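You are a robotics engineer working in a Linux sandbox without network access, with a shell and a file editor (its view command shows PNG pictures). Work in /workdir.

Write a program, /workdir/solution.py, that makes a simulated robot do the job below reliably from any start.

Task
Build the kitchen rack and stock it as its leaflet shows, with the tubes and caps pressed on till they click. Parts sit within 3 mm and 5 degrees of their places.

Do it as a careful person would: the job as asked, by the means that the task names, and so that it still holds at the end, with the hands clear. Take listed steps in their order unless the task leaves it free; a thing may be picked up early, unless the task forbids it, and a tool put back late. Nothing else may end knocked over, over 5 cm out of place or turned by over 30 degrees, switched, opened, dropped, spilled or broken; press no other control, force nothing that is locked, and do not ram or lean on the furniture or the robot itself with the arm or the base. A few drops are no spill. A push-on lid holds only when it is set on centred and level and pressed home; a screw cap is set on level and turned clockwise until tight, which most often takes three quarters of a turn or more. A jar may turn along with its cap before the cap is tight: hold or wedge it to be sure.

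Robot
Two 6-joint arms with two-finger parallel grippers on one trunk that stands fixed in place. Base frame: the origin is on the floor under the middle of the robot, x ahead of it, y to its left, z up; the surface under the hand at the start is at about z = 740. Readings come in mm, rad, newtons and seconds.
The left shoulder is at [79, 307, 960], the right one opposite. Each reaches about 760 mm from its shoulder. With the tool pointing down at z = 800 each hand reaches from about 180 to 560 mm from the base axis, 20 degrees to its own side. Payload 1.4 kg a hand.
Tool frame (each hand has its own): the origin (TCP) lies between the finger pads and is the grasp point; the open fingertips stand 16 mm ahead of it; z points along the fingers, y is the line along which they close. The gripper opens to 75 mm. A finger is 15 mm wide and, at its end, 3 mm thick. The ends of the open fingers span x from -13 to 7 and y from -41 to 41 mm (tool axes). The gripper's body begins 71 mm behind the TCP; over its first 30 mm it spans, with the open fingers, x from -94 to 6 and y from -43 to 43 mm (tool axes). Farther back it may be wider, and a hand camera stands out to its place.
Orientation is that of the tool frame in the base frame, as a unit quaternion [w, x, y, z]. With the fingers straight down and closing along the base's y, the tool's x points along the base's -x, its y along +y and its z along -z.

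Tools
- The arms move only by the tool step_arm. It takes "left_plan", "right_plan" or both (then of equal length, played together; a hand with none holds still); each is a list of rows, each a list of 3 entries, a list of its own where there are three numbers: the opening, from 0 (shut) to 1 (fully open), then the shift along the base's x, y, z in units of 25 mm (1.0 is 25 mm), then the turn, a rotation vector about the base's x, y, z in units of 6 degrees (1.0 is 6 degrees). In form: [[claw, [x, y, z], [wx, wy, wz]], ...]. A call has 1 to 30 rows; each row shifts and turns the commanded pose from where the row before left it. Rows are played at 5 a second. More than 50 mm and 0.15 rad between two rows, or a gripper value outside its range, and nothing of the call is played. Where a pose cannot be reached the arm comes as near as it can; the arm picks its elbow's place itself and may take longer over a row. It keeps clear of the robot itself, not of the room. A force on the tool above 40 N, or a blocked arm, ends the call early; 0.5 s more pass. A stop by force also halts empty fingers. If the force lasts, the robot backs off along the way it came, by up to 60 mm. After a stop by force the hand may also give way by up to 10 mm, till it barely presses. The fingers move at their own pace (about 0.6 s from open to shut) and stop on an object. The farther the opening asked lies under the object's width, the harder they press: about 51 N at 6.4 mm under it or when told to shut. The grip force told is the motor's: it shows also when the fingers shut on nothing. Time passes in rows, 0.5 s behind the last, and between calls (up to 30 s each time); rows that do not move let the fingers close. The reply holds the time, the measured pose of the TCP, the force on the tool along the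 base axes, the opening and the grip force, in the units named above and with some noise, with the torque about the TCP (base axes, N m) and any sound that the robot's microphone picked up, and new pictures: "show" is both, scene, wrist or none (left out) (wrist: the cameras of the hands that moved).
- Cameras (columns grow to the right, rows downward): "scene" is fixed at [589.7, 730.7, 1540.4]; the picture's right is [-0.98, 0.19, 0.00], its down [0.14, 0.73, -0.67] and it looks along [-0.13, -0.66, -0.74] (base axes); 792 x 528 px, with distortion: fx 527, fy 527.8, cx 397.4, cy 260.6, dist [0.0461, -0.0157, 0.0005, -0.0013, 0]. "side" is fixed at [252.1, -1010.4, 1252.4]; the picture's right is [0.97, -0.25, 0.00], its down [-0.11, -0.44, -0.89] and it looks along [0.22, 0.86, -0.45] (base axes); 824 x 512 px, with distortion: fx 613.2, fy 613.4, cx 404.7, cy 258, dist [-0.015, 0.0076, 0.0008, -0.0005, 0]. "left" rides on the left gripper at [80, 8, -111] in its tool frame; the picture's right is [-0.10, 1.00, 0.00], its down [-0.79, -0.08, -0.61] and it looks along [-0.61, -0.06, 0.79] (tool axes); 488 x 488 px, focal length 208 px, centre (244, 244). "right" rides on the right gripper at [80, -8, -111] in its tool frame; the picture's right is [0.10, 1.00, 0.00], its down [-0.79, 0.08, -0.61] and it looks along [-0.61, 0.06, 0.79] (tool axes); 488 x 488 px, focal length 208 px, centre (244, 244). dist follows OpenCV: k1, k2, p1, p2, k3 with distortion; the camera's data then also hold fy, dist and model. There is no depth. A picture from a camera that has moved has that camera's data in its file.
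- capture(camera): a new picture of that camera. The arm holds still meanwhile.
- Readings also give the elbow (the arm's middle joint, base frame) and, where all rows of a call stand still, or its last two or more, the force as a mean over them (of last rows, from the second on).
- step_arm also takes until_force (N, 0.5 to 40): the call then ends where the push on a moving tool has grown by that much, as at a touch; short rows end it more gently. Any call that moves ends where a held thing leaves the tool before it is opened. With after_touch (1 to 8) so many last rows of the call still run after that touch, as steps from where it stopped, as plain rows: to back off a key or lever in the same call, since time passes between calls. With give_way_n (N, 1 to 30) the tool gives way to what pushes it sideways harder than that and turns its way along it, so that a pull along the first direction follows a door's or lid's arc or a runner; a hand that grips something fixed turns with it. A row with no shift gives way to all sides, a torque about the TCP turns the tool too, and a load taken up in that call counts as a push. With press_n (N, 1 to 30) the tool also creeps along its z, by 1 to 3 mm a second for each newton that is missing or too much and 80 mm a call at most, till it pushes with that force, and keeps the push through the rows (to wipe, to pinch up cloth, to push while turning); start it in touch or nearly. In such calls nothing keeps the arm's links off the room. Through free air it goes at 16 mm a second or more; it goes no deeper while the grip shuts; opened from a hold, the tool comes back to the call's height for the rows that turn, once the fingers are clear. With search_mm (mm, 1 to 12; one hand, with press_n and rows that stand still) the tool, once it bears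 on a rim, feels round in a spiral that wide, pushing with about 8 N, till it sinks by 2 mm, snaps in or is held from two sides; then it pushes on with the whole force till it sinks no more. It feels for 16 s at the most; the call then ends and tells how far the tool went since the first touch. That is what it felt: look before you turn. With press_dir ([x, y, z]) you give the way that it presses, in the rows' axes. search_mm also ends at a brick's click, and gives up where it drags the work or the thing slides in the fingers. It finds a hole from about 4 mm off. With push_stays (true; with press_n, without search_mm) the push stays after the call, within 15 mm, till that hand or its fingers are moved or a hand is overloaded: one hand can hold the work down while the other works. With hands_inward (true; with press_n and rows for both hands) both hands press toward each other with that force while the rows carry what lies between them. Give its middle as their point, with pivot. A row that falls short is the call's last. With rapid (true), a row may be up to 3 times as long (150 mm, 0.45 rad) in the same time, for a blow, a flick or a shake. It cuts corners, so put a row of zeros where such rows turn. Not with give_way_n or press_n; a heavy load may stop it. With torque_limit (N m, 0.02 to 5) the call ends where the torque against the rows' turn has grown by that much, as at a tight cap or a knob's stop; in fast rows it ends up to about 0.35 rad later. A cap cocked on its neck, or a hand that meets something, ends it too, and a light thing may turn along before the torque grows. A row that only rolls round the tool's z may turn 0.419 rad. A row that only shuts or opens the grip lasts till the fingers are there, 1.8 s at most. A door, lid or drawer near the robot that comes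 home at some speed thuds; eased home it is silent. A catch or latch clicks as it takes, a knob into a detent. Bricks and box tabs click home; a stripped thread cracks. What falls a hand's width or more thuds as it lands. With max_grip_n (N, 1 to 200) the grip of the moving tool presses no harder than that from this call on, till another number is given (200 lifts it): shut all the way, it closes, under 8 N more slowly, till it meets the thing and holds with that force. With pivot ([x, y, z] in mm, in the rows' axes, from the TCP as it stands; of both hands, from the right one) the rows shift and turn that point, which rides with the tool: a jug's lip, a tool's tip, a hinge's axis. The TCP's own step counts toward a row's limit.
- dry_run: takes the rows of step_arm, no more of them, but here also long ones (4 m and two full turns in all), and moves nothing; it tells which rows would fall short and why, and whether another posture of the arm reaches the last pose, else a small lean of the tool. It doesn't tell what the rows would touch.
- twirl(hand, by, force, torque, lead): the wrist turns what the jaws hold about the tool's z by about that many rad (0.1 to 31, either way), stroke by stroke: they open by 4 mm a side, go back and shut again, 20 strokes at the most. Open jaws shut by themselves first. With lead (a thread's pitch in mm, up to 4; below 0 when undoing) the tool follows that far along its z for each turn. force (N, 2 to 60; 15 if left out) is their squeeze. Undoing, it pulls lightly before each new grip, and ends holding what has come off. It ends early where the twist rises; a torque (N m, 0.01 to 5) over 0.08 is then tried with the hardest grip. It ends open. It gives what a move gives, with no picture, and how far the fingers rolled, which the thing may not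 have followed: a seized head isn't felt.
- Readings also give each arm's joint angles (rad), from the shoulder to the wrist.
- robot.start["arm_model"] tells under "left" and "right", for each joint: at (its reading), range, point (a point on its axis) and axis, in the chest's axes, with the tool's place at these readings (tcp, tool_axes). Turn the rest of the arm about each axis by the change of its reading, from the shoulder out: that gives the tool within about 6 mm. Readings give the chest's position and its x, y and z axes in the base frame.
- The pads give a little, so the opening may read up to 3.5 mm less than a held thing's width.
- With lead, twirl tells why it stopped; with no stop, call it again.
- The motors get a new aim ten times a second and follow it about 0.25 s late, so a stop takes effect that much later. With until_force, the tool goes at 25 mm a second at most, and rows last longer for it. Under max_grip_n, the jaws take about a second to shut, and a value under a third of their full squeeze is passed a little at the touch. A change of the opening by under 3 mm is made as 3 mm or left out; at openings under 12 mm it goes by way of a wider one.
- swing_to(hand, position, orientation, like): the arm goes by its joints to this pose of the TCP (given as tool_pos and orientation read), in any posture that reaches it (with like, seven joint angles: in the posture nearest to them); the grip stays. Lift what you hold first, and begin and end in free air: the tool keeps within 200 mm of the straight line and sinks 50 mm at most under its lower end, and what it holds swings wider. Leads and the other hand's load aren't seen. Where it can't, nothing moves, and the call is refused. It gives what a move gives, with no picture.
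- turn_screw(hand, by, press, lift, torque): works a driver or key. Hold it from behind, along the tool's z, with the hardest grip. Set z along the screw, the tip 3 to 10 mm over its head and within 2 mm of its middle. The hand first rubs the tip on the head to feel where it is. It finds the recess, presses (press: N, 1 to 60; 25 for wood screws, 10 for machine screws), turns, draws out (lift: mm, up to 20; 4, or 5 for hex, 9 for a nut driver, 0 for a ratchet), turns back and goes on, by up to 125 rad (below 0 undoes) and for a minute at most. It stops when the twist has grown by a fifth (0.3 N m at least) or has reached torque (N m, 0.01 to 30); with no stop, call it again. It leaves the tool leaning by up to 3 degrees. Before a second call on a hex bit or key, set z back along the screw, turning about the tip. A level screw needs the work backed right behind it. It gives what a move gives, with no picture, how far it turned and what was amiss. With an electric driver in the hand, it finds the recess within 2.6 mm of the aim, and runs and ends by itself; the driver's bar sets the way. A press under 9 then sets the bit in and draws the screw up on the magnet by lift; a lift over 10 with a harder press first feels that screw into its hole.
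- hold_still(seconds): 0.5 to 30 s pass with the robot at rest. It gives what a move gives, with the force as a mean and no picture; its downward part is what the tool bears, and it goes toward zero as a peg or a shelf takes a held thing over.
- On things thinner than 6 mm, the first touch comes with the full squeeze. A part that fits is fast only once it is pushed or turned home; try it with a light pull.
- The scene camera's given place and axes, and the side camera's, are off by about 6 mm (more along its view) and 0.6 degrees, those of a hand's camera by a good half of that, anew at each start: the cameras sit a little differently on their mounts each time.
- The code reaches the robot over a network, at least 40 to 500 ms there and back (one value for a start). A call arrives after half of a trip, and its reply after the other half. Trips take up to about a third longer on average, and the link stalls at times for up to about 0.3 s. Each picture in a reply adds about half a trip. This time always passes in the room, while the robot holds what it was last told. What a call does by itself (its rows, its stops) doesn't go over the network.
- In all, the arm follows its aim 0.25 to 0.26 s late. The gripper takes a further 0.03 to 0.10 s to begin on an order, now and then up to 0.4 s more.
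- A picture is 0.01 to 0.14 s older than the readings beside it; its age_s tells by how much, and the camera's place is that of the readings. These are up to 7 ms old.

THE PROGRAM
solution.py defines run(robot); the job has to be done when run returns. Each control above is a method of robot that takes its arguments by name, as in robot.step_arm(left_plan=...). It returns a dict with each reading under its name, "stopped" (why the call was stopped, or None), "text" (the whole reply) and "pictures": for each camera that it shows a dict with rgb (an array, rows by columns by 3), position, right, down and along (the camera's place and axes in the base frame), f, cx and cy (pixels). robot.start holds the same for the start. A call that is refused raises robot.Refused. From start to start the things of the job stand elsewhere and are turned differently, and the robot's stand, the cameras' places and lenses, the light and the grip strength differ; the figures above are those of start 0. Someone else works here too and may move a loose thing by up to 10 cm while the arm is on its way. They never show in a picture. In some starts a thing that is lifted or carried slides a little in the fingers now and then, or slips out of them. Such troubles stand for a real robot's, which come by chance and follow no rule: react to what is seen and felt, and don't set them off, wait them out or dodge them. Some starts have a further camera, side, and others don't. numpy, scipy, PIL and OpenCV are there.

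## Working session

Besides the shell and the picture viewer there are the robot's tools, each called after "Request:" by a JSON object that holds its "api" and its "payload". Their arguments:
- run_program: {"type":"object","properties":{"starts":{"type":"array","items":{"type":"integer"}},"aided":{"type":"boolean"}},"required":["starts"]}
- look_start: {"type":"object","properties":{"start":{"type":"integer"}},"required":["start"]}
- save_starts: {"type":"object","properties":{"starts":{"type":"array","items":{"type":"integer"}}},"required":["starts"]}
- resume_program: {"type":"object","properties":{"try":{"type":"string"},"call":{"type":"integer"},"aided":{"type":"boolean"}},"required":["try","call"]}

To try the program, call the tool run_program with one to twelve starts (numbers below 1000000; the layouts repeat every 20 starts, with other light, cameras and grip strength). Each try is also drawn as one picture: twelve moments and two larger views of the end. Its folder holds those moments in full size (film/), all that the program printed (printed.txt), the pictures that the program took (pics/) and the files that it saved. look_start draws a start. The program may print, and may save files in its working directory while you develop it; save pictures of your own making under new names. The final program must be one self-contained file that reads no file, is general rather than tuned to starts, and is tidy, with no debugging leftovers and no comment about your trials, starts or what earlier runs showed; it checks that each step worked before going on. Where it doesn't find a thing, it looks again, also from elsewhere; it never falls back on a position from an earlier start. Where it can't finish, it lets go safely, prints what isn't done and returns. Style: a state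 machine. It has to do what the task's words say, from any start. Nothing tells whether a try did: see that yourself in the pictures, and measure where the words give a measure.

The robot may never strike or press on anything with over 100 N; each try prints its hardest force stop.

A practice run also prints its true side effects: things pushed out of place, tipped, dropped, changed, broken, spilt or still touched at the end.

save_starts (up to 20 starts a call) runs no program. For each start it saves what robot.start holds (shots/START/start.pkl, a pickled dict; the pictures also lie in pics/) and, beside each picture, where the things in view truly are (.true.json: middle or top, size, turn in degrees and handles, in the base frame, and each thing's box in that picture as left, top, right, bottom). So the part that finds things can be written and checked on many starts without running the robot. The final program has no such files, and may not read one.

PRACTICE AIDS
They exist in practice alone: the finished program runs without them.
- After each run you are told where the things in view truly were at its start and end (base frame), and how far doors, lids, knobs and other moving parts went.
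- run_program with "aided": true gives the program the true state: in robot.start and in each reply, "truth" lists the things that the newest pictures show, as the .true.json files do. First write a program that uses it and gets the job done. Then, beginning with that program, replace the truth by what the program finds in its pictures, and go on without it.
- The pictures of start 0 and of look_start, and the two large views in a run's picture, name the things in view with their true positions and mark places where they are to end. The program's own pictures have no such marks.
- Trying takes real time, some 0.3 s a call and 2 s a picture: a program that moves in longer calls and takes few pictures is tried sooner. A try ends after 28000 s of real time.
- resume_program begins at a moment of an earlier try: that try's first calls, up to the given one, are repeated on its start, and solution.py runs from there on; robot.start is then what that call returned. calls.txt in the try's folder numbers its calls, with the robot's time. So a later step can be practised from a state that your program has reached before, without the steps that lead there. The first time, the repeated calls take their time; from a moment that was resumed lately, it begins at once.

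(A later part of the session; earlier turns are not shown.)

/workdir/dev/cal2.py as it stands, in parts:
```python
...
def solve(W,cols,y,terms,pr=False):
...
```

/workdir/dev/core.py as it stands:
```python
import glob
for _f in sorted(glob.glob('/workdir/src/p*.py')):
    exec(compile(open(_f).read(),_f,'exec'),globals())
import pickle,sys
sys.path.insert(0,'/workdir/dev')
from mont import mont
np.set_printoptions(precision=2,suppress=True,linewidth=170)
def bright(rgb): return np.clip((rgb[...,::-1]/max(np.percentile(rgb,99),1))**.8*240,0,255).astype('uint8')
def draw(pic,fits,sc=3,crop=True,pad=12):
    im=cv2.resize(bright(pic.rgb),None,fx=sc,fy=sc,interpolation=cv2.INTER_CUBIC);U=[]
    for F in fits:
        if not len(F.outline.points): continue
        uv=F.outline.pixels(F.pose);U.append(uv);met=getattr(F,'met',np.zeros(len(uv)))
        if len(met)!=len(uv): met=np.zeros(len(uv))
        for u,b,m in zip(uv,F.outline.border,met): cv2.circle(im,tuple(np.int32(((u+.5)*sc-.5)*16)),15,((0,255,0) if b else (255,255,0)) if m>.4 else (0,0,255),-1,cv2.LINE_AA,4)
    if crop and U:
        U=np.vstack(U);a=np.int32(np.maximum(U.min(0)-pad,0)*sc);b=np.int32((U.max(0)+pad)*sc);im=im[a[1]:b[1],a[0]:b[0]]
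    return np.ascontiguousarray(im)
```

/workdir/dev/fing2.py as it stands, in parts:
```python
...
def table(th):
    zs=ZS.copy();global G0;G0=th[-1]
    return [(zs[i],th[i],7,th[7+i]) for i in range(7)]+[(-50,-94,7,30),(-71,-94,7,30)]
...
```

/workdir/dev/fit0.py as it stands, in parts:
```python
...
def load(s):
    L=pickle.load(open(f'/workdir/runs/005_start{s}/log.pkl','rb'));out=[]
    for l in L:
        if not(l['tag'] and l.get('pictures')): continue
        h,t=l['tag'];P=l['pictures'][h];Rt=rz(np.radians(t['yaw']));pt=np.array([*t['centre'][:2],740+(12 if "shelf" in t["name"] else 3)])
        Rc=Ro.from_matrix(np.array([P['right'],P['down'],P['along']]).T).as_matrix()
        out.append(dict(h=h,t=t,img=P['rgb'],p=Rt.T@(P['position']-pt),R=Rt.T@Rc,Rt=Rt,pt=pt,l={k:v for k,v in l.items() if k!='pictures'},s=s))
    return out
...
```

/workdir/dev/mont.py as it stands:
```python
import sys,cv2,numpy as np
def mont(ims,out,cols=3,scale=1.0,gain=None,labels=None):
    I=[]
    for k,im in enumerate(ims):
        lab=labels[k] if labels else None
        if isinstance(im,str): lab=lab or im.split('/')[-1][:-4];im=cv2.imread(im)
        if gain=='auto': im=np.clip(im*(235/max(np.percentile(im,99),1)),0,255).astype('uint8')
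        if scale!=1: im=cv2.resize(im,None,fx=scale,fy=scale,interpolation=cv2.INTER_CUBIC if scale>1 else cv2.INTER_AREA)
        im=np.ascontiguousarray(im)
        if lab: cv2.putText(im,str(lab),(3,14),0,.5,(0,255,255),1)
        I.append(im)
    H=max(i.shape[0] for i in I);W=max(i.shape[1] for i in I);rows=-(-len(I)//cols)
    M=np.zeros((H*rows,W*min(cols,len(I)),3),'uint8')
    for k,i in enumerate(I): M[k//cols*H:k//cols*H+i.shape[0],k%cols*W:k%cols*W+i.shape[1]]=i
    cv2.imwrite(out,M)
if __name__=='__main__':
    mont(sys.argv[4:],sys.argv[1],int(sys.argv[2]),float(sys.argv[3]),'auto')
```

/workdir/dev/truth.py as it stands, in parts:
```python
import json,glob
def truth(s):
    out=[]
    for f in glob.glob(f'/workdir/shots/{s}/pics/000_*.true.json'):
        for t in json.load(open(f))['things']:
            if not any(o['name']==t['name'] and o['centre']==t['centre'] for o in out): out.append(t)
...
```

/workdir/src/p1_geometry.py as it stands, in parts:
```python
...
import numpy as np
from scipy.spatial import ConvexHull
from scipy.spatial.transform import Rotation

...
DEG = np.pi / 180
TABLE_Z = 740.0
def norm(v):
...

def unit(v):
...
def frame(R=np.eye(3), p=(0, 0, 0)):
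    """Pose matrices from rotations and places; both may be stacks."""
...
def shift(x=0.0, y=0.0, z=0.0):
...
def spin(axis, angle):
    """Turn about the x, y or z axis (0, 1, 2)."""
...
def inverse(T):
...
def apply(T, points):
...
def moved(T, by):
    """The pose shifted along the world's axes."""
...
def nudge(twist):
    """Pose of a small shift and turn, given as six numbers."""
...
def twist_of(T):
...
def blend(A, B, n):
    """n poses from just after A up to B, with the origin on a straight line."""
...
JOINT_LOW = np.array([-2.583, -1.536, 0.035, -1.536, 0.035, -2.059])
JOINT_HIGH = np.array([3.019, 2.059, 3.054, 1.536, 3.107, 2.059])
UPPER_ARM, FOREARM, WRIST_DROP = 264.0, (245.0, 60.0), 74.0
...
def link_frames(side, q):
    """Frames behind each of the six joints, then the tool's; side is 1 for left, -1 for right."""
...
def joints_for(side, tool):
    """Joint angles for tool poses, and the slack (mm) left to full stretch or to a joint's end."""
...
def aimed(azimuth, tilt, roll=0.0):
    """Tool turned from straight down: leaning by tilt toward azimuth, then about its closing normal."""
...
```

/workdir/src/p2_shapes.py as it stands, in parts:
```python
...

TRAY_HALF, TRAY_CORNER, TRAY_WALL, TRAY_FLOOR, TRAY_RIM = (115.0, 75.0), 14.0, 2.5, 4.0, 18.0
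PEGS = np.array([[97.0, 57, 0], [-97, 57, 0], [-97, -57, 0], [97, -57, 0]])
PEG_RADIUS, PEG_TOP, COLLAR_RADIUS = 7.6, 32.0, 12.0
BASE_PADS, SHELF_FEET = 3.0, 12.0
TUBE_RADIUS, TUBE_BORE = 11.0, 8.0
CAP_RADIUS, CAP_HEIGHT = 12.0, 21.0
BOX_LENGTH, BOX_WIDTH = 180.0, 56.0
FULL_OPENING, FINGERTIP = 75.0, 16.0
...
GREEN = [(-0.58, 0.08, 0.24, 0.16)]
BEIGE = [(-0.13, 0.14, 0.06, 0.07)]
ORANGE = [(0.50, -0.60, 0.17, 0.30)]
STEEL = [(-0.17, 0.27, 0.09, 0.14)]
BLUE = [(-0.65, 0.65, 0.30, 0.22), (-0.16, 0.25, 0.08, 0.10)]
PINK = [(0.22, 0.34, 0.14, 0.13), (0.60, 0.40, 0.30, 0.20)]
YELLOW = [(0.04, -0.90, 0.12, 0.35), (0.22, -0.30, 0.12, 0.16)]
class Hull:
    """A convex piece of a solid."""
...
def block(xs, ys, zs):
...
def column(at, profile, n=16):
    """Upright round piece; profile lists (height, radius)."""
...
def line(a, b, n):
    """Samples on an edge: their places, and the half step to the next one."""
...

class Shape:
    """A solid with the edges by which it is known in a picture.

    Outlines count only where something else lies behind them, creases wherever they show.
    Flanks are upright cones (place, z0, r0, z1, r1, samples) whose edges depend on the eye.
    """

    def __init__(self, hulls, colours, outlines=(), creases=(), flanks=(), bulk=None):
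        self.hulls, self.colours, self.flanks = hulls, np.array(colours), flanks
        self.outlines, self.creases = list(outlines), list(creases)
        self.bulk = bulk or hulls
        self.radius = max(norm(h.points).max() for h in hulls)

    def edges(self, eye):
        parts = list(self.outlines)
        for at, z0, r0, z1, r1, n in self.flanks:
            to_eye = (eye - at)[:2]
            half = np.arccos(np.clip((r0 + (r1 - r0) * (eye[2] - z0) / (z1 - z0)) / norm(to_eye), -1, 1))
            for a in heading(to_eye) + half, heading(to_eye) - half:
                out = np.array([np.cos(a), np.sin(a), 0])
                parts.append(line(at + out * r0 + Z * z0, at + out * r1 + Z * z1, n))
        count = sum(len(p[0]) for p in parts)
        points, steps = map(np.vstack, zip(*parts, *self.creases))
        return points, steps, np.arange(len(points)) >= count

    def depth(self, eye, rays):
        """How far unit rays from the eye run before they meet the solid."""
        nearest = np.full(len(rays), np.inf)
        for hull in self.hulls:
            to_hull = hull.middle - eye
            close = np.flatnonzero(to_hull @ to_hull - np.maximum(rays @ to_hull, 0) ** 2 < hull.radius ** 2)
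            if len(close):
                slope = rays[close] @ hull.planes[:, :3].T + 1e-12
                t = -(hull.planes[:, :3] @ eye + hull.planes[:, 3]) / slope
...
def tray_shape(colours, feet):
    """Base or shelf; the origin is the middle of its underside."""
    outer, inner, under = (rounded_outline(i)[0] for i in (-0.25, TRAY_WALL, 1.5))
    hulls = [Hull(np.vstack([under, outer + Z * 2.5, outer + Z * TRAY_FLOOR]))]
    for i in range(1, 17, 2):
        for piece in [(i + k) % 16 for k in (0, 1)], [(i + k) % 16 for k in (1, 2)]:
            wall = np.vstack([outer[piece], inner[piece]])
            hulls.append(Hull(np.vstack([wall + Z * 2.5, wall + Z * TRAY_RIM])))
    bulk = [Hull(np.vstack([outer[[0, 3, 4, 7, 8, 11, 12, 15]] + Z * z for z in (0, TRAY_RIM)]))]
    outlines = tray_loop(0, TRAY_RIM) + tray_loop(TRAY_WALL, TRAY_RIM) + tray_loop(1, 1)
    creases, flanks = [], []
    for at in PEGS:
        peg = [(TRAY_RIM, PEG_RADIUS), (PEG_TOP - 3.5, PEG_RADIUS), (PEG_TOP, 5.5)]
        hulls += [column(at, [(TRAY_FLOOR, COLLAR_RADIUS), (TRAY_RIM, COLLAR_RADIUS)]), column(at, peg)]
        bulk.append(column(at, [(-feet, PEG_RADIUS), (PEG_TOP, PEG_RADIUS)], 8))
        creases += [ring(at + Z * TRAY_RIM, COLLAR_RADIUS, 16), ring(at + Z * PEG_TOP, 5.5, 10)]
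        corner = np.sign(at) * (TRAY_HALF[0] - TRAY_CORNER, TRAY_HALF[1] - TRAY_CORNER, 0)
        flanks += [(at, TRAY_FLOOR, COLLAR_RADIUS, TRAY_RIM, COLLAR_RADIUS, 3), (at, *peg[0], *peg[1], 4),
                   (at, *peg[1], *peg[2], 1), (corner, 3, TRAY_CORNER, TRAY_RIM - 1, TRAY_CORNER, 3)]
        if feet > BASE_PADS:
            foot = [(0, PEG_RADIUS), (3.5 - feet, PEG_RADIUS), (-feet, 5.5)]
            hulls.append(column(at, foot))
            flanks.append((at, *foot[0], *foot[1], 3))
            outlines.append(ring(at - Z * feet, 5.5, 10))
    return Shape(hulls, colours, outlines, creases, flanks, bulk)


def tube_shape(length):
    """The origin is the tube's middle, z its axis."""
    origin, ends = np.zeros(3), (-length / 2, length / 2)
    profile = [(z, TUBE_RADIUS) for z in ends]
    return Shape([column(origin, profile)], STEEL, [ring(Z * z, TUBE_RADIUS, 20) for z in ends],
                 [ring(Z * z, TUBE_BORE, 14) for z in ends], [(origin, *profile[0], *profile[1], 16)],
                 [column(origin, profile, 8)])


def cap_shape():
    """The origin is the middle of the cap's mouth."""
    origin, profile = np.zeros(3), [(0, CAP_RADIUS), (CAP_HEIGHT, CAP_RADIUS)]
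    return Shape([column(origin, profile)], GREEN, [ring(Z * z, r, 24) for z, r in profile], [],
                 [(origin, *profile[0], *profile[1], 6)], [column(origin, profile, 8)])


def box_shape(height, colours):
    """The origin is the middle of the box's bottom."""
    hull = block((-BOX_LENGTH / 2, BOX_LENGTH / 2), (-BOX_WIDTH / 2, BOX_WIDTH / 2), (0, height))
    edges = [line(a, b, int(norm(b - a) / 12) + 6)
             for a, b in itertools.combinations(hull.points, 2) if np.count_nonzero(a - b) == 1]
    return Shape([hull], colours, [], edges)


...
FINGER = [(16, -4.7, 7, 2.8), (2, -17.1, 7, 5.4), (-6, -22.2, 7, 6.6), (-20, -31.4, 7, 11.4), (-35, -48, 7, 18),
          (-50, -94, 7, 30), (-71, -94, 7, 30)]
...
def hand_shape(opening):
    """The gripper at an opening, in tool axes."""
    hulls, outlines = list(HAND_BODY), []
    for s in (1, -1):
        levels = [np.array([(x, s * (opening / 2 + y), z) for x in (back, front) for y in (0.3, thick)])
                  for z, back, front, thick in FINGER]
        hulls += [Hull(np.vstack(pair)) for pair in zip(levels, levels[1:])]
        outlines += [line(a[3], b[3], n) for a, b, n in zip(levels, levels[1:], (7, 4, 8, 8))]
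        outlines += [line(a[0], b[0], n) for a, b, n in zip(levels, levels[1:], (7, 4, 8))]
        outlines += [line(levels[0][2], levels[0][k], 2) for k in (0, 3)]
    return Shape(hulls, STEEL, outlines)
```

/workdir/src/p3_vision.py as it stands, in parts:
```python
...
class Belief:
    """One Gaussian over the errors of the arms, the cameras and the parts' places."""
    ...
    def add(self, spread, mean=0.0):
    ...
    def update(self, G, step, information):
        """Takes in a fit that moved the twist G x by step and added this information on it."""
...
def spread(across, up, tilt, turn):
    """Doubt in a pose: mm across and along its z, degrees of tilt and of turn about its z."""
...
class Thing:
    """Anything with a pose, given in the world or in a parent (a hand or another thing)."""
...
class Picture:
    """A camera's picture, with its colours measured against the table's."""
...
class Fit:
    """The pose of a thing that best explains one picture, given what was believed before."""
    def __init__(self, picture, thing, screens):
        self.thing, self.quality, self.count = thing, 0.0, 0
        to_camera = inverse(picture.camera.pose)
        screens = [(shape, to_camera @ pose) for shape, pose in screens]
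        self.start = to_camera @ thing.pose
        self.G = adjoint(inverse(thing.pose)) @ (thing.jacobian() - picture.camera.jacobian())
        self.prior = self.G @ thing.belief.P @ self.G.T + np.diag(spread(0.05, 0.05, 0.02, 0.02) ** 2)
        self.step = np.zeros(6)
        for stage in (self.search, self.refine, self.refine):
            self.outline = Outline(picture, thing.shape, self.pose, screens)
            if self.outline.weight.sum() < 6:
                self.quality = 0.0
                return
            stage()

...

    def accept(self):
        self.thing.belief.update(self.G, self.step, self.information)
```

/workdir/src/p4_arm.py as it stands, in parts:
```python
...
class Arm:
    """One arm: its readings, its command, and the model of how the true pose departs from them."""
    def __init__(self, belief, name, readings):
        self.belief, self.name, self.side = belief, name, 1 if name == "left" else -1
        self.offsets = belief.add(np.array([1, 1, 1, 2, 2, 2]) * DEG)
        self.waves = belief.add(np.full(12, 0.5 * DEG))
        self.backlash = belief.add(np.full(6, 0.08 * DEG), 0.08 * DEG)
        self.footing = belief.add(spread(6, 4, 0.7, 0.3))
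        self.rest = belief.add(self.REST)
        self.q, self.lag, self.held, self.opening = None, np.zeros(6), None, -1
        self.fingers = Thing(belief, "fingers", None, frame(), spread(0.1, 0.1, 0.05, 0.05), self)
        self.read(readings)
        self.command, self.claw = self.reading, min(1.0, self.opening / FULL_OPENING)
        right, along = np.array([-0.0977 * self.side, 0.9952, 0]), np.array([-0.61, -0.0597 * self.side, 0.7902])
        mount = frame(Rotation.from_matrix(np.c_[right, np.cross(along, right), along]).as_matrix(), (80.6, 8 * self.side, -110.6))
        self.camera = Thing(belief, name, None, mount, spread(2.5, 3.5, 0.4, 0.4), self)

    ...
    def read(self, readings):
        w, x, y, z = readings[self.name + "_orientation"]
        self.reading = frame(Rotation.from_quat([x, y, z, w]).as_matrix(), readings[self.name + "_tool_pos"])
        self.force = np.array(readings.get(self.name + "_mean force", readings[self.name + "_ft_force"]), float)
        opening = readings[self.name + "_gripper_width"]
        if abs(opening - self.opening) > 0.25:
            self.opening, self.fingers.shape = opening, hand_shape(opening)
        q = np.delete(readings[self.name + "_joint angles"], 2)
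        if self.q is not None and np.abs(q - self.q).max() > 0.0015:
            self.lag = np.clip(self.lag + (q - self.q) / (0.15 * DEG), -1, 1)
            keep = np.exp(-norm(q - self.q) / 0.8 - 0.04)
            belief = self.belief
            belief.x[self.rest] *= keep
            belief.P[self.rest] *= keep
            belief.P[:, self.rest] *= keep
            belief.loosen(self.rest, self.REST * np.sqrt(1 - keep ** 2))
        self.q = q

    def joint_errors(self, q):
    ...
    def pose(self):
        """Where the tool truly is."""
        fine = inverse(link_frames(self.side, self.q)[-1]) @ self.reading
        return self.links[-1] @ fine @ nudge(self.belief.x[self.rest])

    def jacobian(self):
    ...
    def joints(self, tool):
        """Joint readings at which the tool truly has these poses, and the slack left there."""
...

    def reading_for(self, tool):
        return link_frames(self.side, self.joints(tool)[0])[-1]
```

View /tmp/a.png

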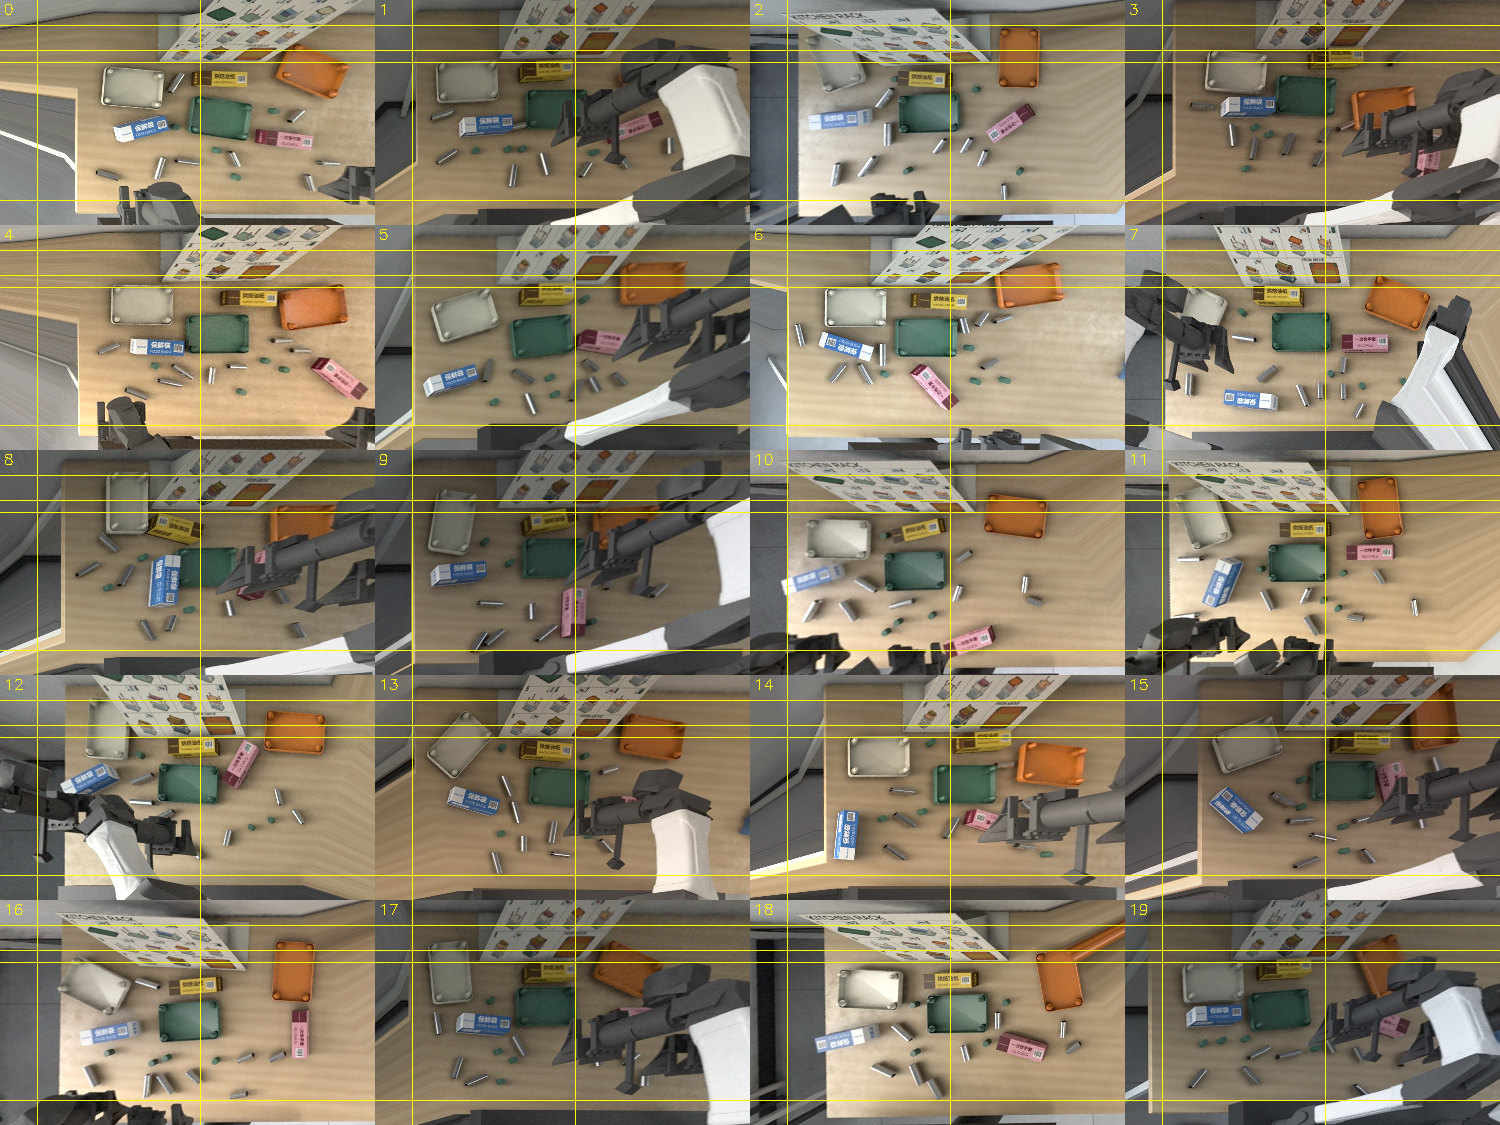

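```bash
cd /workdir; python3 - <<'E'
s=open('src/p2_shapes.py').read()
s=s.replace('''    Flanks are upright cones (place, z0, r0, z1, r1, samples) whose edges depend on the eye.
    """

    def __init__(self, hulls, colours, outlines=(), creases=(), flanks=(), bulk=None):
        self.hulls, self.colours, self.flanks = hulls, np.array(colours), flanks
        self.outlines, self.creases = list(outlines), list(creases)
        self.bulk = bulk or hulls
        self.radius = max(norm(h.points).max() for h in hulls)
''','''    Flanks are upright cones (place, z0, r0, z1, r1, samples) whose edges depend on the eye.
    For keeping clear, a shape is also given as blocks (x, y, half x, half y, corner radius,
    bottom, top; mirrored in x and y) and as a cloud of balls (x, y, z, radius).
    """

    def __init__(self, hulls, colours, outlines=(), creases=(), flanks=(), blocks=(), balls=()):
        self.hulls, self.colours, self.flanks = hulls, np.array(colours), flanks
        self.outlines, self.creases = list(outlines), list(creases)
        self.blocks, self.balls = blocks, np.array(balls, float)
        self.corners = np.vstack([h.points for h in hulls])
        self.low, self.high = self.corners.min(0), self.corners.max(0)
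        self.radius = norm(self.corners).max()

    def distance(self, points):
        """From points in the shape's axes to its blocks."""
        x, y, z = np.abs(points[..., 0]), np.abs(points[..., 1]), points[..., 2]
        nearest = np.inf
        for cx, cy, hx, hy, r, bottom, top in self.blocks:
            flat = outside(np.abs(x - cx) - hx + r, np.abs(y - cy) - hy + r) - r
            nearest = np.minimum(nearest, outside(flat, np.maximum(bottom - z, z - top)))
        return nearest
''')
s=s.replace('''class Shape:''','''def outside(a, b):
    return np.hypot(np.maximum(a, 0), np.maximum(b, 0)) + np.minimum(np.maximum(a, b), 0)


def lattice(xs, ys, zs, radius=0.0):
    return [(*p, radius) for p in itertools.product(xs, ys, zs)]


class Shape:''')
s=s.replace("    bulk = [Hull(np.vstack([outer[[0, 3, 4, 7, 8, 11, 12, 15]] + Z * z for z in (0, TRAY_RIM)]))]\n","")
s=s.replace("        bulk.append(column(at, [(-feet, PEG_RADIUS), (PEG_TOP, PEG_RADIUS)], 8))\n","")
s=s.replace("    return Shape(hulls, colours, outlines, creases, flanks, bulk)\n",'''    (a, b), (px, py, _), w = TRAY_HALF, PEGS[0], TRAY_WALL / 2
    blocks = [(0, 0, a, b, TRAY_CORNER, 0, TRAY_FLOOR), (a - w, 0, w, b - 6, 0, 0, TRAY_RIM), (0, b - w, a - 6, w, 0, 0, TRAY_RIM),
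              (px, py, *[COLLAR_RADIUS] * 3, 0, TRAY_RIM), (px, py, *[PEG_RADIUS] * 3, -feet, PEG_TOP)]
    balls = (lattice(np.linspace(9 - a, a - 9, 13), (9 - b, b - 9), [9], 9) + lattice((9 - a, a - 9), np.linspace(-50, 50, 7), [9], 9)
             + lattice(np.linspace(-84, 84, 8), np.linspace(-44, 44, 5), [9], 9) + lattice((-px, px), (-py, py), (7 - feet, 25), 7))
    return Shape(hulls, colours, outlines, creases, flanks, blocks, balls)
''')
s=s.replace("                 [column(origin, profile, 8)])","                 [(0, 0, *[TUBE_RADIUS] * 3, *ends)], lattice([0], [0], np.linspace(ends[0] + 9, ends[1] - 9, 7), TUBE_RADIUS))")
s=s.replace("6)], [column(origin, profile, 8)])","6)], [(0, 0, *[CAP_RADIUS] * 3, 0, CAP_HEIGHT)],\n                 [(0, 0, CAP_HEIGHT / 2, CAP_RADIUS)])")
s=s.replace('''    hull = block((-BOX_LENGTH / 2, BOX_LENGTH / 2), (-BOX_WIDTH / 2, BOX_WIDTH / 2), (0, height))
''','''    a, b = BOX_LENGTH / 2, BOX_WIDTH / 2
    hull = block((-a, a), (-b, b), (0, height))
''').replace('''    edges = [line(a, b, int(norm(b - a) / 12) + 6)
             for a, b in itertools.combinations(hull.points, 2) if np.count_nonzero(a - b) == 1]
    return Shape([hull], colours, [], edges)''','''    edges = [line(p, q, int(norm(q - p) / 12) + 6)
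             for p, q in itertools.combinations(hull.points, 2) if np.count_nonzero(p - q) == 1]
    balls = lattice(np.linspace(3 - a, a - 3, 13), np.linspace(3 - b, b - 3, 4), (3, height - 3), 3)
    return Shape([hull], colours, [], edges, [], [(0, 0, a, b, 0, 0, height)], balls)''')
s=s.replace('''    return Shape(hulls, STEEL, outlines)
''','''    return Shape(hulls, STEEL, outlines)


def finger_balls():
    """Balls that fill one finger, y from its pad."""
    z, back, front, thick = np.array(FINGER[::-1]).T
    balls = []
    for at in (14.6, 10, 5, 0, -7, -15, -25, -38, -59):
        r = min(np.interp(at, z, thick) / 2, 13)
        x0, x1 = np.interp(at, z, back) + r, 7 - r
        balls += lattice(np.linspace(x0, x1, int((x1 - x0) / (2.5 * r + 5)) + 2), [r + 0.3 + 3 * (at < -50)], [at], r)
    return np.array(balls)


FINGER_BALLS = finger_balls()
PALM_BALLS = np.array(lattice(np.linspace(-82, -6, 4), (-31, 0, 31), [-76], 13) + lattice([-44], [0], (-108, -138, -168), 31)
                      + lattice((0, 20, 40, 60), [0], [-121], 9))
CAMERA_BALL = np.array([88.0, 8, -121, 16])


def hand_balls(side, opening):
    """Balls that fill the hand, in tool axes: the fingers' come first."""
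    finger = FINGER_BALLS + (0, opening / 2, 0, 0)
    return np.vstack([finger, finger * (1, -1, 1, 1), PALM_BALLS, CAMERA_BALL * (1, side, 1, 1)])


SHAPES = {"base": tray_shape(GREEN, BASE_PADS), "beige shelf": tray_shape(BEIGE, SHELF_FEET),
          "orange shelf": tray_shape(ORANGE, SHELF_FEET), "long tube": tube_shape(85), "short tube": tube_shape(60),
          "cap": cap_shape(), "blue box": box_shape(50, BLUE), "pink box": box_shape(36, PINK), "yellow box": box_shape(40, YELLOW)}
''')
s=s.replace("14.0, 2.5, 4.0, 18.0","14.0, 2.0, 4.0, 18.0")
open('src/p2_shapes.py','w').write(s)
E
cd dev; python3 -c "
from core import *
print(len(FINGER_BALLS),len(hand_balls(1,30)));print(FINGER_BALLS)"; cat ../runs/005_start0/calls.txt | head -5; python3 -c "
import pickle
L=pickle.load(open('../runs/005_start0/log.pkl','rb'));print(L[3]['text'][:1500])"
```

```text
28 76
[[ -4.41   1.83  14.6    1.53]
 [  0.53   1.83  14.6    1.53]
 [  5.47   1.83  14.6    1.53]
 [ -8.06   2.26  10.     1.96]
 [ -1.51   2.26  10.     1.96]
 [  5.04   2.26  10.     1.96]
 [-12.02   2.72   5.     2.42]
 [ -3.72   2.72   5.     2.42]
 [  4.58   2.72   5.     2.42]
 [-15.53   3.15   0.     2.85]
 [ -5.69   3.15   0.     2.85]
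 [  4.15   3.15   0.     2.85]
 [-19.39   3.77  -7.     3.47]
 [ -7.93   3.77  -7.     3.47]
 [  3.53   3.77  -7.     3.47]
 [-23.27   5.14 -15.     4.84]
 [-10.56   5.14 -15.     4.84]
 [  2.16   5.14 -15.     4.84]
 [-30.13   7.1  -25.     6.8 ]
 [-14.97   7.1  -25.     6.8 ]
 [  0.2    7.1  -25.     6.8 ]
 [-47.    10.5  -38.    10.2 ]
 [-25.1   10.5  -38.    10.2 ]
 [ -3.2   10.5  -38.    10.2 ]
 [-81.    16.3  -59.    13.  ]
 [-56.    16.3  -59.    13.  ]
 [-31.    16.3  -59.    13.  ]
 [ -6.    16.3  -59.    13.  ]]
1 2.2 s step_arm
2 6.8 s step_arm
3 9.8 s step_arm
4 12.4 s step_arm
5 15.8 s step_arm
t: 12.4
left_tool_pos: [410.2, -11.9, 922.5]
left_orientation: [0.312, 0.145, 0.936, -0.067]
left_ft_force: [3.9, -4.1, -0.1]
left_mean force: [3.79, -3.76, 0.1]
left_torque: [-0.06, -0.02, -0.05]
left_gripper_width: 74.9
left_grasp_force: 0.2
left_joint angles: [0.778, 0.389, 0.0, 1.67, 0.473, 1.815, 0.393]
left_elbow: [144.9, 216.0, 1203.9]
right_tool_pos: [300.0, -449.5, 1000.7]
right_orientation: [0.002, 0.261, 0.965, 0.0]
right_ft_force: [-0.9, 1.7, -2.1]
right_mean force: [-1.35, 0.73, -0.92]
right_torque: [0.0, -0.04, -0.01]
right_gripper_width: 74.9
right_grasp_force: 0.1
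right_joint angles: [-0.553, 0.209, 0.0, 1.511, 1.419, 1.571, -0.024]
right_elbow: [123.9, -339.0, 1217.9]
left joints allow a turn about the tool's z of: [2.443, -1.571]
chest position: [-0.1, 0.0, 960.0]
chest axes: [[1.0, 0.0, 0.0], [0.0, 1.0, 0.0], [0.0, 0.0, 1.0]]
```

```bash
cd /workdir; python3 - <<'E'
s=open('src/p4_arm.py').read()
s=s.replace("        self.command, self.claw = self.reading, min(1.0, self.opening / FULL_OPENING)\n","        self.aim, self.claw = joints_for(self.side, self.reading)[0], min(1.0, self.opening / FULL_OPENING)\n")
s=s.replace("        q = np.delete(readings[self.name + \"_joint angles\"], 2)\n","        q = joints_for(self.side, self.reading)[0]\n")
s=s.replace('''        fine = inverse(link_frames(self.side, self.q)[-1]) @ self.reading
        return self.links[-1] @ fine @ nudge(self.belief.x[self.rest])
''','''        return self.tool_at(self.q)

    def tool_at(self, q):
        return self.foot @ link_frames(self.side, q + self.joint_errors(q))[-1] @ nudge(self.belief.x[self.rest])
''')
a=s.index("    def reading_for")
s=s[:a]+'''    def balls(self, q, opening, load=None):
        """Places and radii of balls that fill the hand, the forearm and a load (shape, pose in the hand)."""
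        hand = hand_balls(self.side, opening)
        if load is not None:
            hand = np.vstack([hand, np.c_[apply(load[1], load[0].balls[:, :3]), load[0].balls[:, 3]]])
        links = link_frames(self.side, q + self.joint_errors(q))
        places = [apply(self.tool_at(q), hand[:, :3]), apply(links[2], FOREARM_BALLS[:, :3]), apply(links[3], WRIST_BALLS[:, :3])]
        return np.concatenate(places, -2), np.r_[hand[:, 3], FOREARM_BALLS[:, 3], WRIST_BALLS[:, 3]]

    @property
    def load(self):
        return None if self.held is None else (self.held.shape, self.held.local)


'''
open('src/p4_arm.py','w').write(s)
s=open('src/p2_shapes.py').read()
s=s.replace("CAMERA_BALL = np.array([88.0, 8, -121, 16])\n","""CAMERA_BALL = np.array([88.0, 8, -121, 16])
FOREARM_BALLS = np.array(lattice(np.linspace(0, FOREARM[0], 6), [FOREARM[1]], [0], 42), float)[:, [0, 2, 1, 3]]
WRIST_BALLS = np.array([[40.0, 0, -30, 28], [62, 0, -WRIST_DROP, 38]])
""")
s=s.replace("FOREARM_BALLS = np.array(lattice(np.linspace(0, FOREARM[0], 6), [FOREARM[1]], [0], 42), float)[:, [0, 2, 1, 3]]","FOREARM_BALLS = np.array(lattice(np.linspace(0, FOREARM[0], 6), [0], [FOREARM[1]], 42))")
open('src/p2_shapes.py','w').write(s)
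s=open('src/p1_geometry.py').read()
s=s.replace("from scipy.spatial import ConvexHull\n","from scipy.sparse.csgraph import dijkstra\nfrom scipy.spatial import ConvexHull, cKDTree\n")
open('src/p1_geometry.py','w').write(s)
E
cat > src/p5_space.py <<'E'
# ---------------------------------------------------------------- free space

def bare_blocks(*blocks):
    cx, cy, hx, hy, _, bottom, top = np.array(blocks).T
    x, y = (cx + hx).max(), (cy + hy).max()
    return Shape([block((-x, x), (-y, y), (bottom.min(), top.max()))], STEEL, blocks=blocks)


ROBOT_STAND = bare_blocks((0, 0, 167, 430, 0, 790, 858), (60, 300, 55, 55, 55, 858, 1010))
LEAFLET = bare_blocks((0, 0, 20, 225, 0, -10, 330))


class Space:
    """What an arm has to keep clear of: the table, solids given as (shape, pose), and the other arm."""

    def __init__(self, solids, other_arm=None):
        self.solids = [(shape, pose[:3, 3], inverse(pose)) for shape, pose in solids]
        self.other = other_arm

    def gaps(self, places, radii, table=True, within=40.0):
        """Each ball's distance from the nearest obstacle, where that is under the given reach."""
        flat = places.reshape(-1, 3)
        size = np.broadcast_to(radii, places.shape[:-1]).ravel()
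        nearest = flat[:, 2] - TABLE_Z if table else np.full(len(flat), np.inf)
        for shape, _, to_shape in self.solids:
            local = flat @ to_shape[:3, :3].T + to_shape[:3, 3]
            near = np.flatnonzero(np.maximum(shape.low - local, local - shape.high).max(1) < within + size)
            nearest[near] = np.minimum(nearest[near], shape.distance(local[near]))
        if self.other is not None:
            centres, sizes = self.other
            far, which = cKDTree(centres).query(flat, 3, distance_upper_bound=within + 110)
            nearest = np.minimum(nearest, (far - np.append(sizes, 0)[which]).min(1) - 15)
        return np.minimum(nearest - size, within).reshape(places.shape[:-1])


def joint_path(a, b, step):
    """Joint angles from a to b, about step mm of the hand's way apart."""
    n = int(joint_distance(a, b) / step) + 2
    return a + np.linspace(0, 1, n)[:, None] * (b - a)


def joint_distance(a, b):
    return norm((a - b) * (550, 450, 380, 220, 200, 130))


def find_route(arm, goal, space):
    """Joint angles to pass on a free way from where the arm is to the goal, or None."""
    rng = np.random.default_rng(1)
    nodes = [arm.q, goal]
    for end in (arm.q, goal):
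        tool = arm.tool_at(end)
        inward = -unit((tool[:3, 3] - (60, 300 * arm.side, 0)) * (1, 1, 0))
        steps = [Z * up + inward * back for up, back in ((40, 0), (90, 20), (150, 50), (220, 110), (50, 70), (110, 140))]
        q, slack = arm.joints(moved(tool[None], np.array(steps + [-80 * tool[:3, 2]])))
        nodes += list(q[slack > 3])
    for _ in range(24):
        high = arm.q + rng.uniform(-0.2, 1.2, 6) * (goal - arm.q)
        high[1:3] = rng.uniform(-0.1, 0.8), rng.uniform(1.5, 2.2)
        high[3] = rng.uniform(-0.1, 0.1) + (arm.q[1:4].sum() + goal[1:4].sum()) / 2 - high[1:3].sum()
        nodes.append(np.clip(high, JOINT_LOW + 0.05, JOINT_HIGH - 0.05))
    nodes = np.array(nodes)
    opening = max(arm.opening, arm.claw * FULL_OPENING)
    at_ends = space.gaps(*arm.balls(nodes[:2], opening, arm.load))
    upright = arm.held is not None and arm.held.shape.radius > 80

    def free(a, b):
        path = joint_path(nodes[a], nodes[b], 14)
        way = np.array([joint_distance(path, end) for end in nodes[:2]])
        need = np.minimum((at_ends[:, None] - 2 + 0.12 * way[..., None]).min(0), 25)
        leans = upright and (arm.tool_at(path) @ arm.held.local)[:, 2, 2].min() < np.cos(40 * DEG)
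        return not leans and (space.gaps(*arm.balls(path, opening, arm.load)) > need).all()

    cost, checked = joint_distance(nodes[:, None], nodes) + 60, set()
    for _ in range(300):
        length, before = dijkstra(cost, False, 1, return_predecessors=True)
        if length[0] > 1e5:
            break
        way = [0]
        while way[-1] != 1:
            way.append(before[way[-1]])
        for leg in zip(way, way[1:]):
            if leg not in checked and not free(*leg):
                cost[leg] = cost[leg[::-1]] = 1e6
                break
            checked.add(leg)
        else:
            return nodes[way]
    return None


E
cat > src/p6_cell.py <<'E'
# ---------------------------------------------------------------- moving and looking

FRICTION = np.array([0.10, 0.38, 0.55, 0.65, 0.52, 0.52]) * DEG
AGAINST_STIFF_JOINTS = 0.04 * DEG


class Trouble(Exception):
    """A step did not go as planned; the state machine looks again and retries."""


class Cell:
    """The robot with all it knows of the table."""

    def __init__(self, robot):
        self.robot, self.belief = robot, Belief()
        self.arms = [Arm(self.belief, name, robot.start) for name in ("left", "right")]
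        self.parts, self.fixtures, self.table_colours = [], [(ROBOT_STAND, frame())], {}

    def other(self, arm):
        return self.arms[arm is self.arms[0]]

    def space(self, arm=None, without=()):
        """Obstacles; those for a given arm include the other one as it stands."""
        solids = [(p.shape, p.pose) for p in self.parts if p not in without and (arm is None or p is not arm.held)]
        other = None if arm is None else self.other(arm)
        return Space(solids + self.fixtures, other and other.balls(other.q, other.opening))

    def play(self, arm, aims, claw=None, hold=0, **options):
        """Sends joint aims as rows of the tool's steps, and takes in the readings."""
        arm.claw = arm.claw if claw is None else float(np.clip(claw / FULL_OPENING, 0, 1))
        poses = link_frames(arm.side, np.array([arm.aim, *aims]))[-1]
        shifts = np.diff(poses[:, :3, 3], axis=0) / 25
        turns = [Rotation.from_matrix(b[:3, :3] @ a[:3, :3].T).as_rotvec() / (6 * DEG) for a, b in zip(poses, poses[1:])]
        rows = [[arm.claw, s.tolist(), t.tolist()] for s, t in zip(shifts, turns)] + [[arm.claw, [0] * 3, [0] * 3]] * hold
        show = options.pop("show", "none")
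        for first in range(0, len(rows), 30):
            last = first + 30 >= len(rows)
            reply = self.robot.step_arm(**{arm.name + "_plan": rows[first:first + 30]}, show=show if last else "none", **options)
            for each in self.arms:
                each.read(reply)
            if reply["stopped"]:
                break
        arm.aim = aims[-1] if len(aims) else arm.aim
        return reply

    def follow(self, arm, path, **options):
        """Leads the joints along a path, aiming ahead of them by what their friction takes."""
        lead, aims = np.clip(arm.aim - arm.q, -FRICTION, FRICTION), []
        for before, q in zip([arm.q, *path], path):
            lead = np.clip(lead + FRICTION * (q - before) / AGAINST_STIFF_JOINTS, -FRICTION, FRICTION)
            aims.append(q + lead)
        return self.play(arm, aims, **options)

    def settle(self, arm, pose, tolerance=0.6, **options):
        """Small corrections in free air, until the hand is at the pose."""
        for _ in range(4):
            miss = twist_of(inverse(arm.pose) @ pose)
            if norm(miss[:3]) + 40 * norm(miss[3:]) < tolerance:
                break
            arm.aim = arm.q + np.clip(arm.aim - arm.q, -FRICTION, FRICTION)
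            self.glide(arm, pose, 4, **options)

    def glide(self, arm, pose, step=12.0, **options):
        """A straight move, in rows of about step mm that end gently."""
        miss = twist_of(inverse(arm.pose) @ pose)
        n = int(max(norm(miss[:3]), 200 * norm(miss[3:])) / step) + 1
        line_of_poses = blend(arm.pose, pose, 8 * n)
        ends = np.unique(np.r_[8 * np.arange(1, n), 8 * n - (3, 1, 0) if n > 1 else 8]) - 1
        return self.follow(arm, arm.joints(line_of_poses[ends])[0], **options)

    def travel(self, arm, pose, claw=None, **options):
        """A long move by a free way."""
        if claw is not None:
            arm.claw = claw / FULL_OPENING
        route = find_route(arm, arm.joints(pose)[0], self.space(arm))
        if route is None:
            raise Trouble(f"no free way for the {arm.name} arm")
        path = np.vstack([joint_path(a, b, 2)[1:] for a, b in zip(route, route[1:])])
        tools = link_frames(arm.side, np.vstack([arm.q, path]))[-1]
        turn = norm(np.diff(tools[:, :3, :3], axis=0).reshape(-1, 9)) / 2 ** 0.5
        way = np.cumsum(np.maximum(norm(np.diff(tools[:, :3, 3], axis=0)), turn * 340))
        top, stops = 38.0 if arm.held is None else 28.0, [way[-1]]
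        while stops[-1] > 0:
            stops.append(stops[-1] - min(top, 4 + 0.7 * (way[-1] - stops[-1]), 10 + 0.5 * stops[-1]))
        rows = np.unique(np.minimum(np.searchsorted(way, stops[:-1]), len(path) - 1))
        return self.follow(arm, path[rows], **options)

    def picture(self, reply, camera):
        picture = Picture(reply["pictures"][camera.kind], camera, self.table_colours.get(camera.kind))
        self.table_colours[camera.kind] = picture.table_colour
        return picture

    def screens(self, thing):
        """Whatever may hide the thing."""
        others = [p for p in self.parts if norm(p.place - thing.place) < 420] + [arm.fingers for arm in self.arms]
        return [(p.shape, p.pose) for p in others if p is not thing]

    def measure(self, picture, thing, least=0.5):
        """Fits a thing to a picture and takes the result in if it is good."""
        fit = Fit(picture, thing, self.screens(thing))
        fit.good = fit.count > 0 and fit.quality > least and fit.surprise < 6
        if fit.good:
            fit.accept()
        return fit

    def look(self, arm, hold=2):
        return self.picture(self.play(arm, [], hold=hold, show="wrist"), arm.camera)


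E
python3 - <<'E'
s=open('/workdir/src/p6_cell.py').read()
s=s.replace("8 * n - (3, 1, 0) if n > 1 else 8]) - 1","8 * n - np.array([3, 1, 0] if n > 1 else [0])]) - 1")
open('/workdir/src/p6_cell.py','w').write(s)
s=open('/workdir/src/p3_vision.py').read()
s=s.replace('''    def accept(self):
        self.thing.belief.update(self.G, self.step, self.information)
''','''    def accept(self):
        """Takes the fit in, allowing for errors that all its edges share."""
        shared = np.diag((spread(0.3, 0.3, 0.15, 0.15) * norm(self.start[:3, 3]) / 200) ** 2)
        soften = np.linalg.inv(np.eye(6) + self.information @ shared)
        information = soften @ self.information
        stiffness = np.linalg.inv(self.prior)
        step = np.linalg.solve(stiffness + information, soften @ (stiffness + self.information) @ self.step)
        self.thing.belief.update(self.G, step, information)
''')
s=s.replace("        self.step = np.zeros(6)\n        for stage","        self.step, self.surprise = np.zeros(6), 0.0\n        for stage")
s=s.replace("                self.quality = 0.0\n                return","                self.quality = self.count = 0.0\n                return")
open('/workdir/src/p3_vision.py','w').write(s)
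E
cat > dev/lab.py <<'E'
"""helpers for experiments"""
from core import *
import core,json,os,time
from truth import truth
def kind_of(t):
    n=t['name']
    if n=='rack shelf': return 'beige shelf' if t['centre'][1]>0 else 'orange shelf'
    return {'rack base':'base','long tube':'long tube','short tube':'short tube','corner cap':'cap','food bag box':'blue box','glove box':'pink box','baking paper box':'yellow box'}.get(n)
def pose_of(t):
    k=kind_of(t);x,y,z=t['centre'];R=spin(2,t['yaw']*DEG)
    if 'tube' in k: return shift(x,y,751)@R@spin(2,np.pi/2)@spin(1,np.pi/2)
    return shift(x,y,740+{'base':3,'beige shelf':12,'orange shelf':12}.get(k,0))@R
def doubt_of(k,a,t):
    if 'tube' in k: return np.array([.2,a,a,t*DEG,.1*DEG,.01*DEG])
    return spread(a,.2,.05,t if k!='cap' else .01)
def start_no(): return int(os.getcwd().split('start')[-1].split('_')[0])
def seed(cell,T,a=1.5,t=1):
    for th in T:
        k=kind_of(th)
        if k: cell.parts.append(Thing(cell.belief,k,SHAPES[k],pose_of(th),doubt_of(k,a,t)))
def part(cell,k): return [p for p in cell.parts if p.kind==k]
class Spy:
    """wraps the robot, logs all replies"""
    def __init__(s,r): s.r=r;s.start=r.start;s.Refused=r.Refused;s.log=[];s.n=0
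    def __getattr__(s,k):
        f=getattr(s.r,k)
        def g(**kw):
            r=f(**kw);s.n+=1;s.last=r;s.log.append((k,kw,r));return r
        return g
def extra(r):
    return ' / '.join(l for l in r['text'].split('\n') if not l.startswith(('left_','right_','chest','t:','left joints','right joints','truth')) and l.strip())[:600]
def say(cell,arm,tag='',goal=None):
    r=cell.robot.last;h=arm.name;C=link_frames(arm.side,arm.aim)[-1]
    print(f"#{cell.robot.n} t{r['t']} {tag}: pos",arm.pose[:3,3],'' if goal is None else f'miss {arm.pose[:3,3]-goal[:3,3]} {np.degrees(norm(twist_of(inverse(goal)@arm.pose)[3:])):.2f}','aim-q',np.degrees(arm.aim-arm.q),'F',arm.force,'w',arm.opening,'g',r[h+'_grasp_force'],r['stopped'] or '',extra(r))
def view_pose(arm,target,R,d,up=22):
    a=(37.7-up)*DEG;return frame(R[:3,:3],target-R[:3,:3]@(np.array([-np.sin(a),0,np.cos(a)])*d+arm.camera.local[:3,3]))
def tr(r,name,near):
    T=[t for t in r.get('truth',[]) if t['name']==name];return min(T,key=lambda t:norm(np.array(t['centre'])-near),default=None)
E
cat > solution.py <<'E'
import sys
sys.path.insert(0,'/workdir/dev')
from lab import *
def run(robot):
    robot=Spy(robot);c=Cell(robot);seed(c,truth(start_no()%20));L,R=c.arms
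    for a in c.arms: print(c.measure(c.picture(robot.start,a.camera),a.fingers).quality)
    base=part(c,'base')[0]
    c.travel(R,shift(280,-480,1000)@aimed(-40*DEG,0))
    rng=np.random.default_rng(0)
    for az,tilt in ((-20,10),(-60,45),(0,50),(-40,-10)):
        P=view_pose(L,base.place,aimed(az*DEG,tilt*DEG),300)
        if L.joints(P)[1]<5: print('skip');continue
        c.travel(L,P);say(c,L,'travel',P)
        for i in range(3):
            L.aim=L.q+np.clip(L.aim-L.q,-FRICTION,FRICTION);c.glide(L,P,4);say(c,L,' settle',P)
        pic=c.look(L);say(c,L,' look',P);f=c.measure(pic,base);print('   fit',f.quality,f.step[:3],f.surprise)
        P=L.pose
        for d in ((0,0,-30),(1,0,0),(-1,1,0),(0,-1,1),(0,0,29)):
            P=moved(P,d);c.glide(L,P);say(c,L,f' glide{d}',P)
    pickle.dump([(k,kw,{a:b for a,b in r.items() if a!='pictures'}) for k,kw,r in robot.log],open('log.pkl','wb'))
E
cd dev; python3 -c "
from lab import *
class R: start=pickle.load(open('/workdir/shots/1/start.pkl','rb'))
c=Cell(R);seed(c,truth(1));L,Rr=c.arms
t=time.time();print(find_route(L,L.joints(shift(500,100,900)@aimed(-.5,.8))[0],c.space(L)),time.time()-t)"
```

```text
[[ 0.17  0.24  1.64  1.26  1.57  0.16]
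 [ 0.41  0.36  1.89  0.09  1.51 -0.06]] 0.011234283447265625
```

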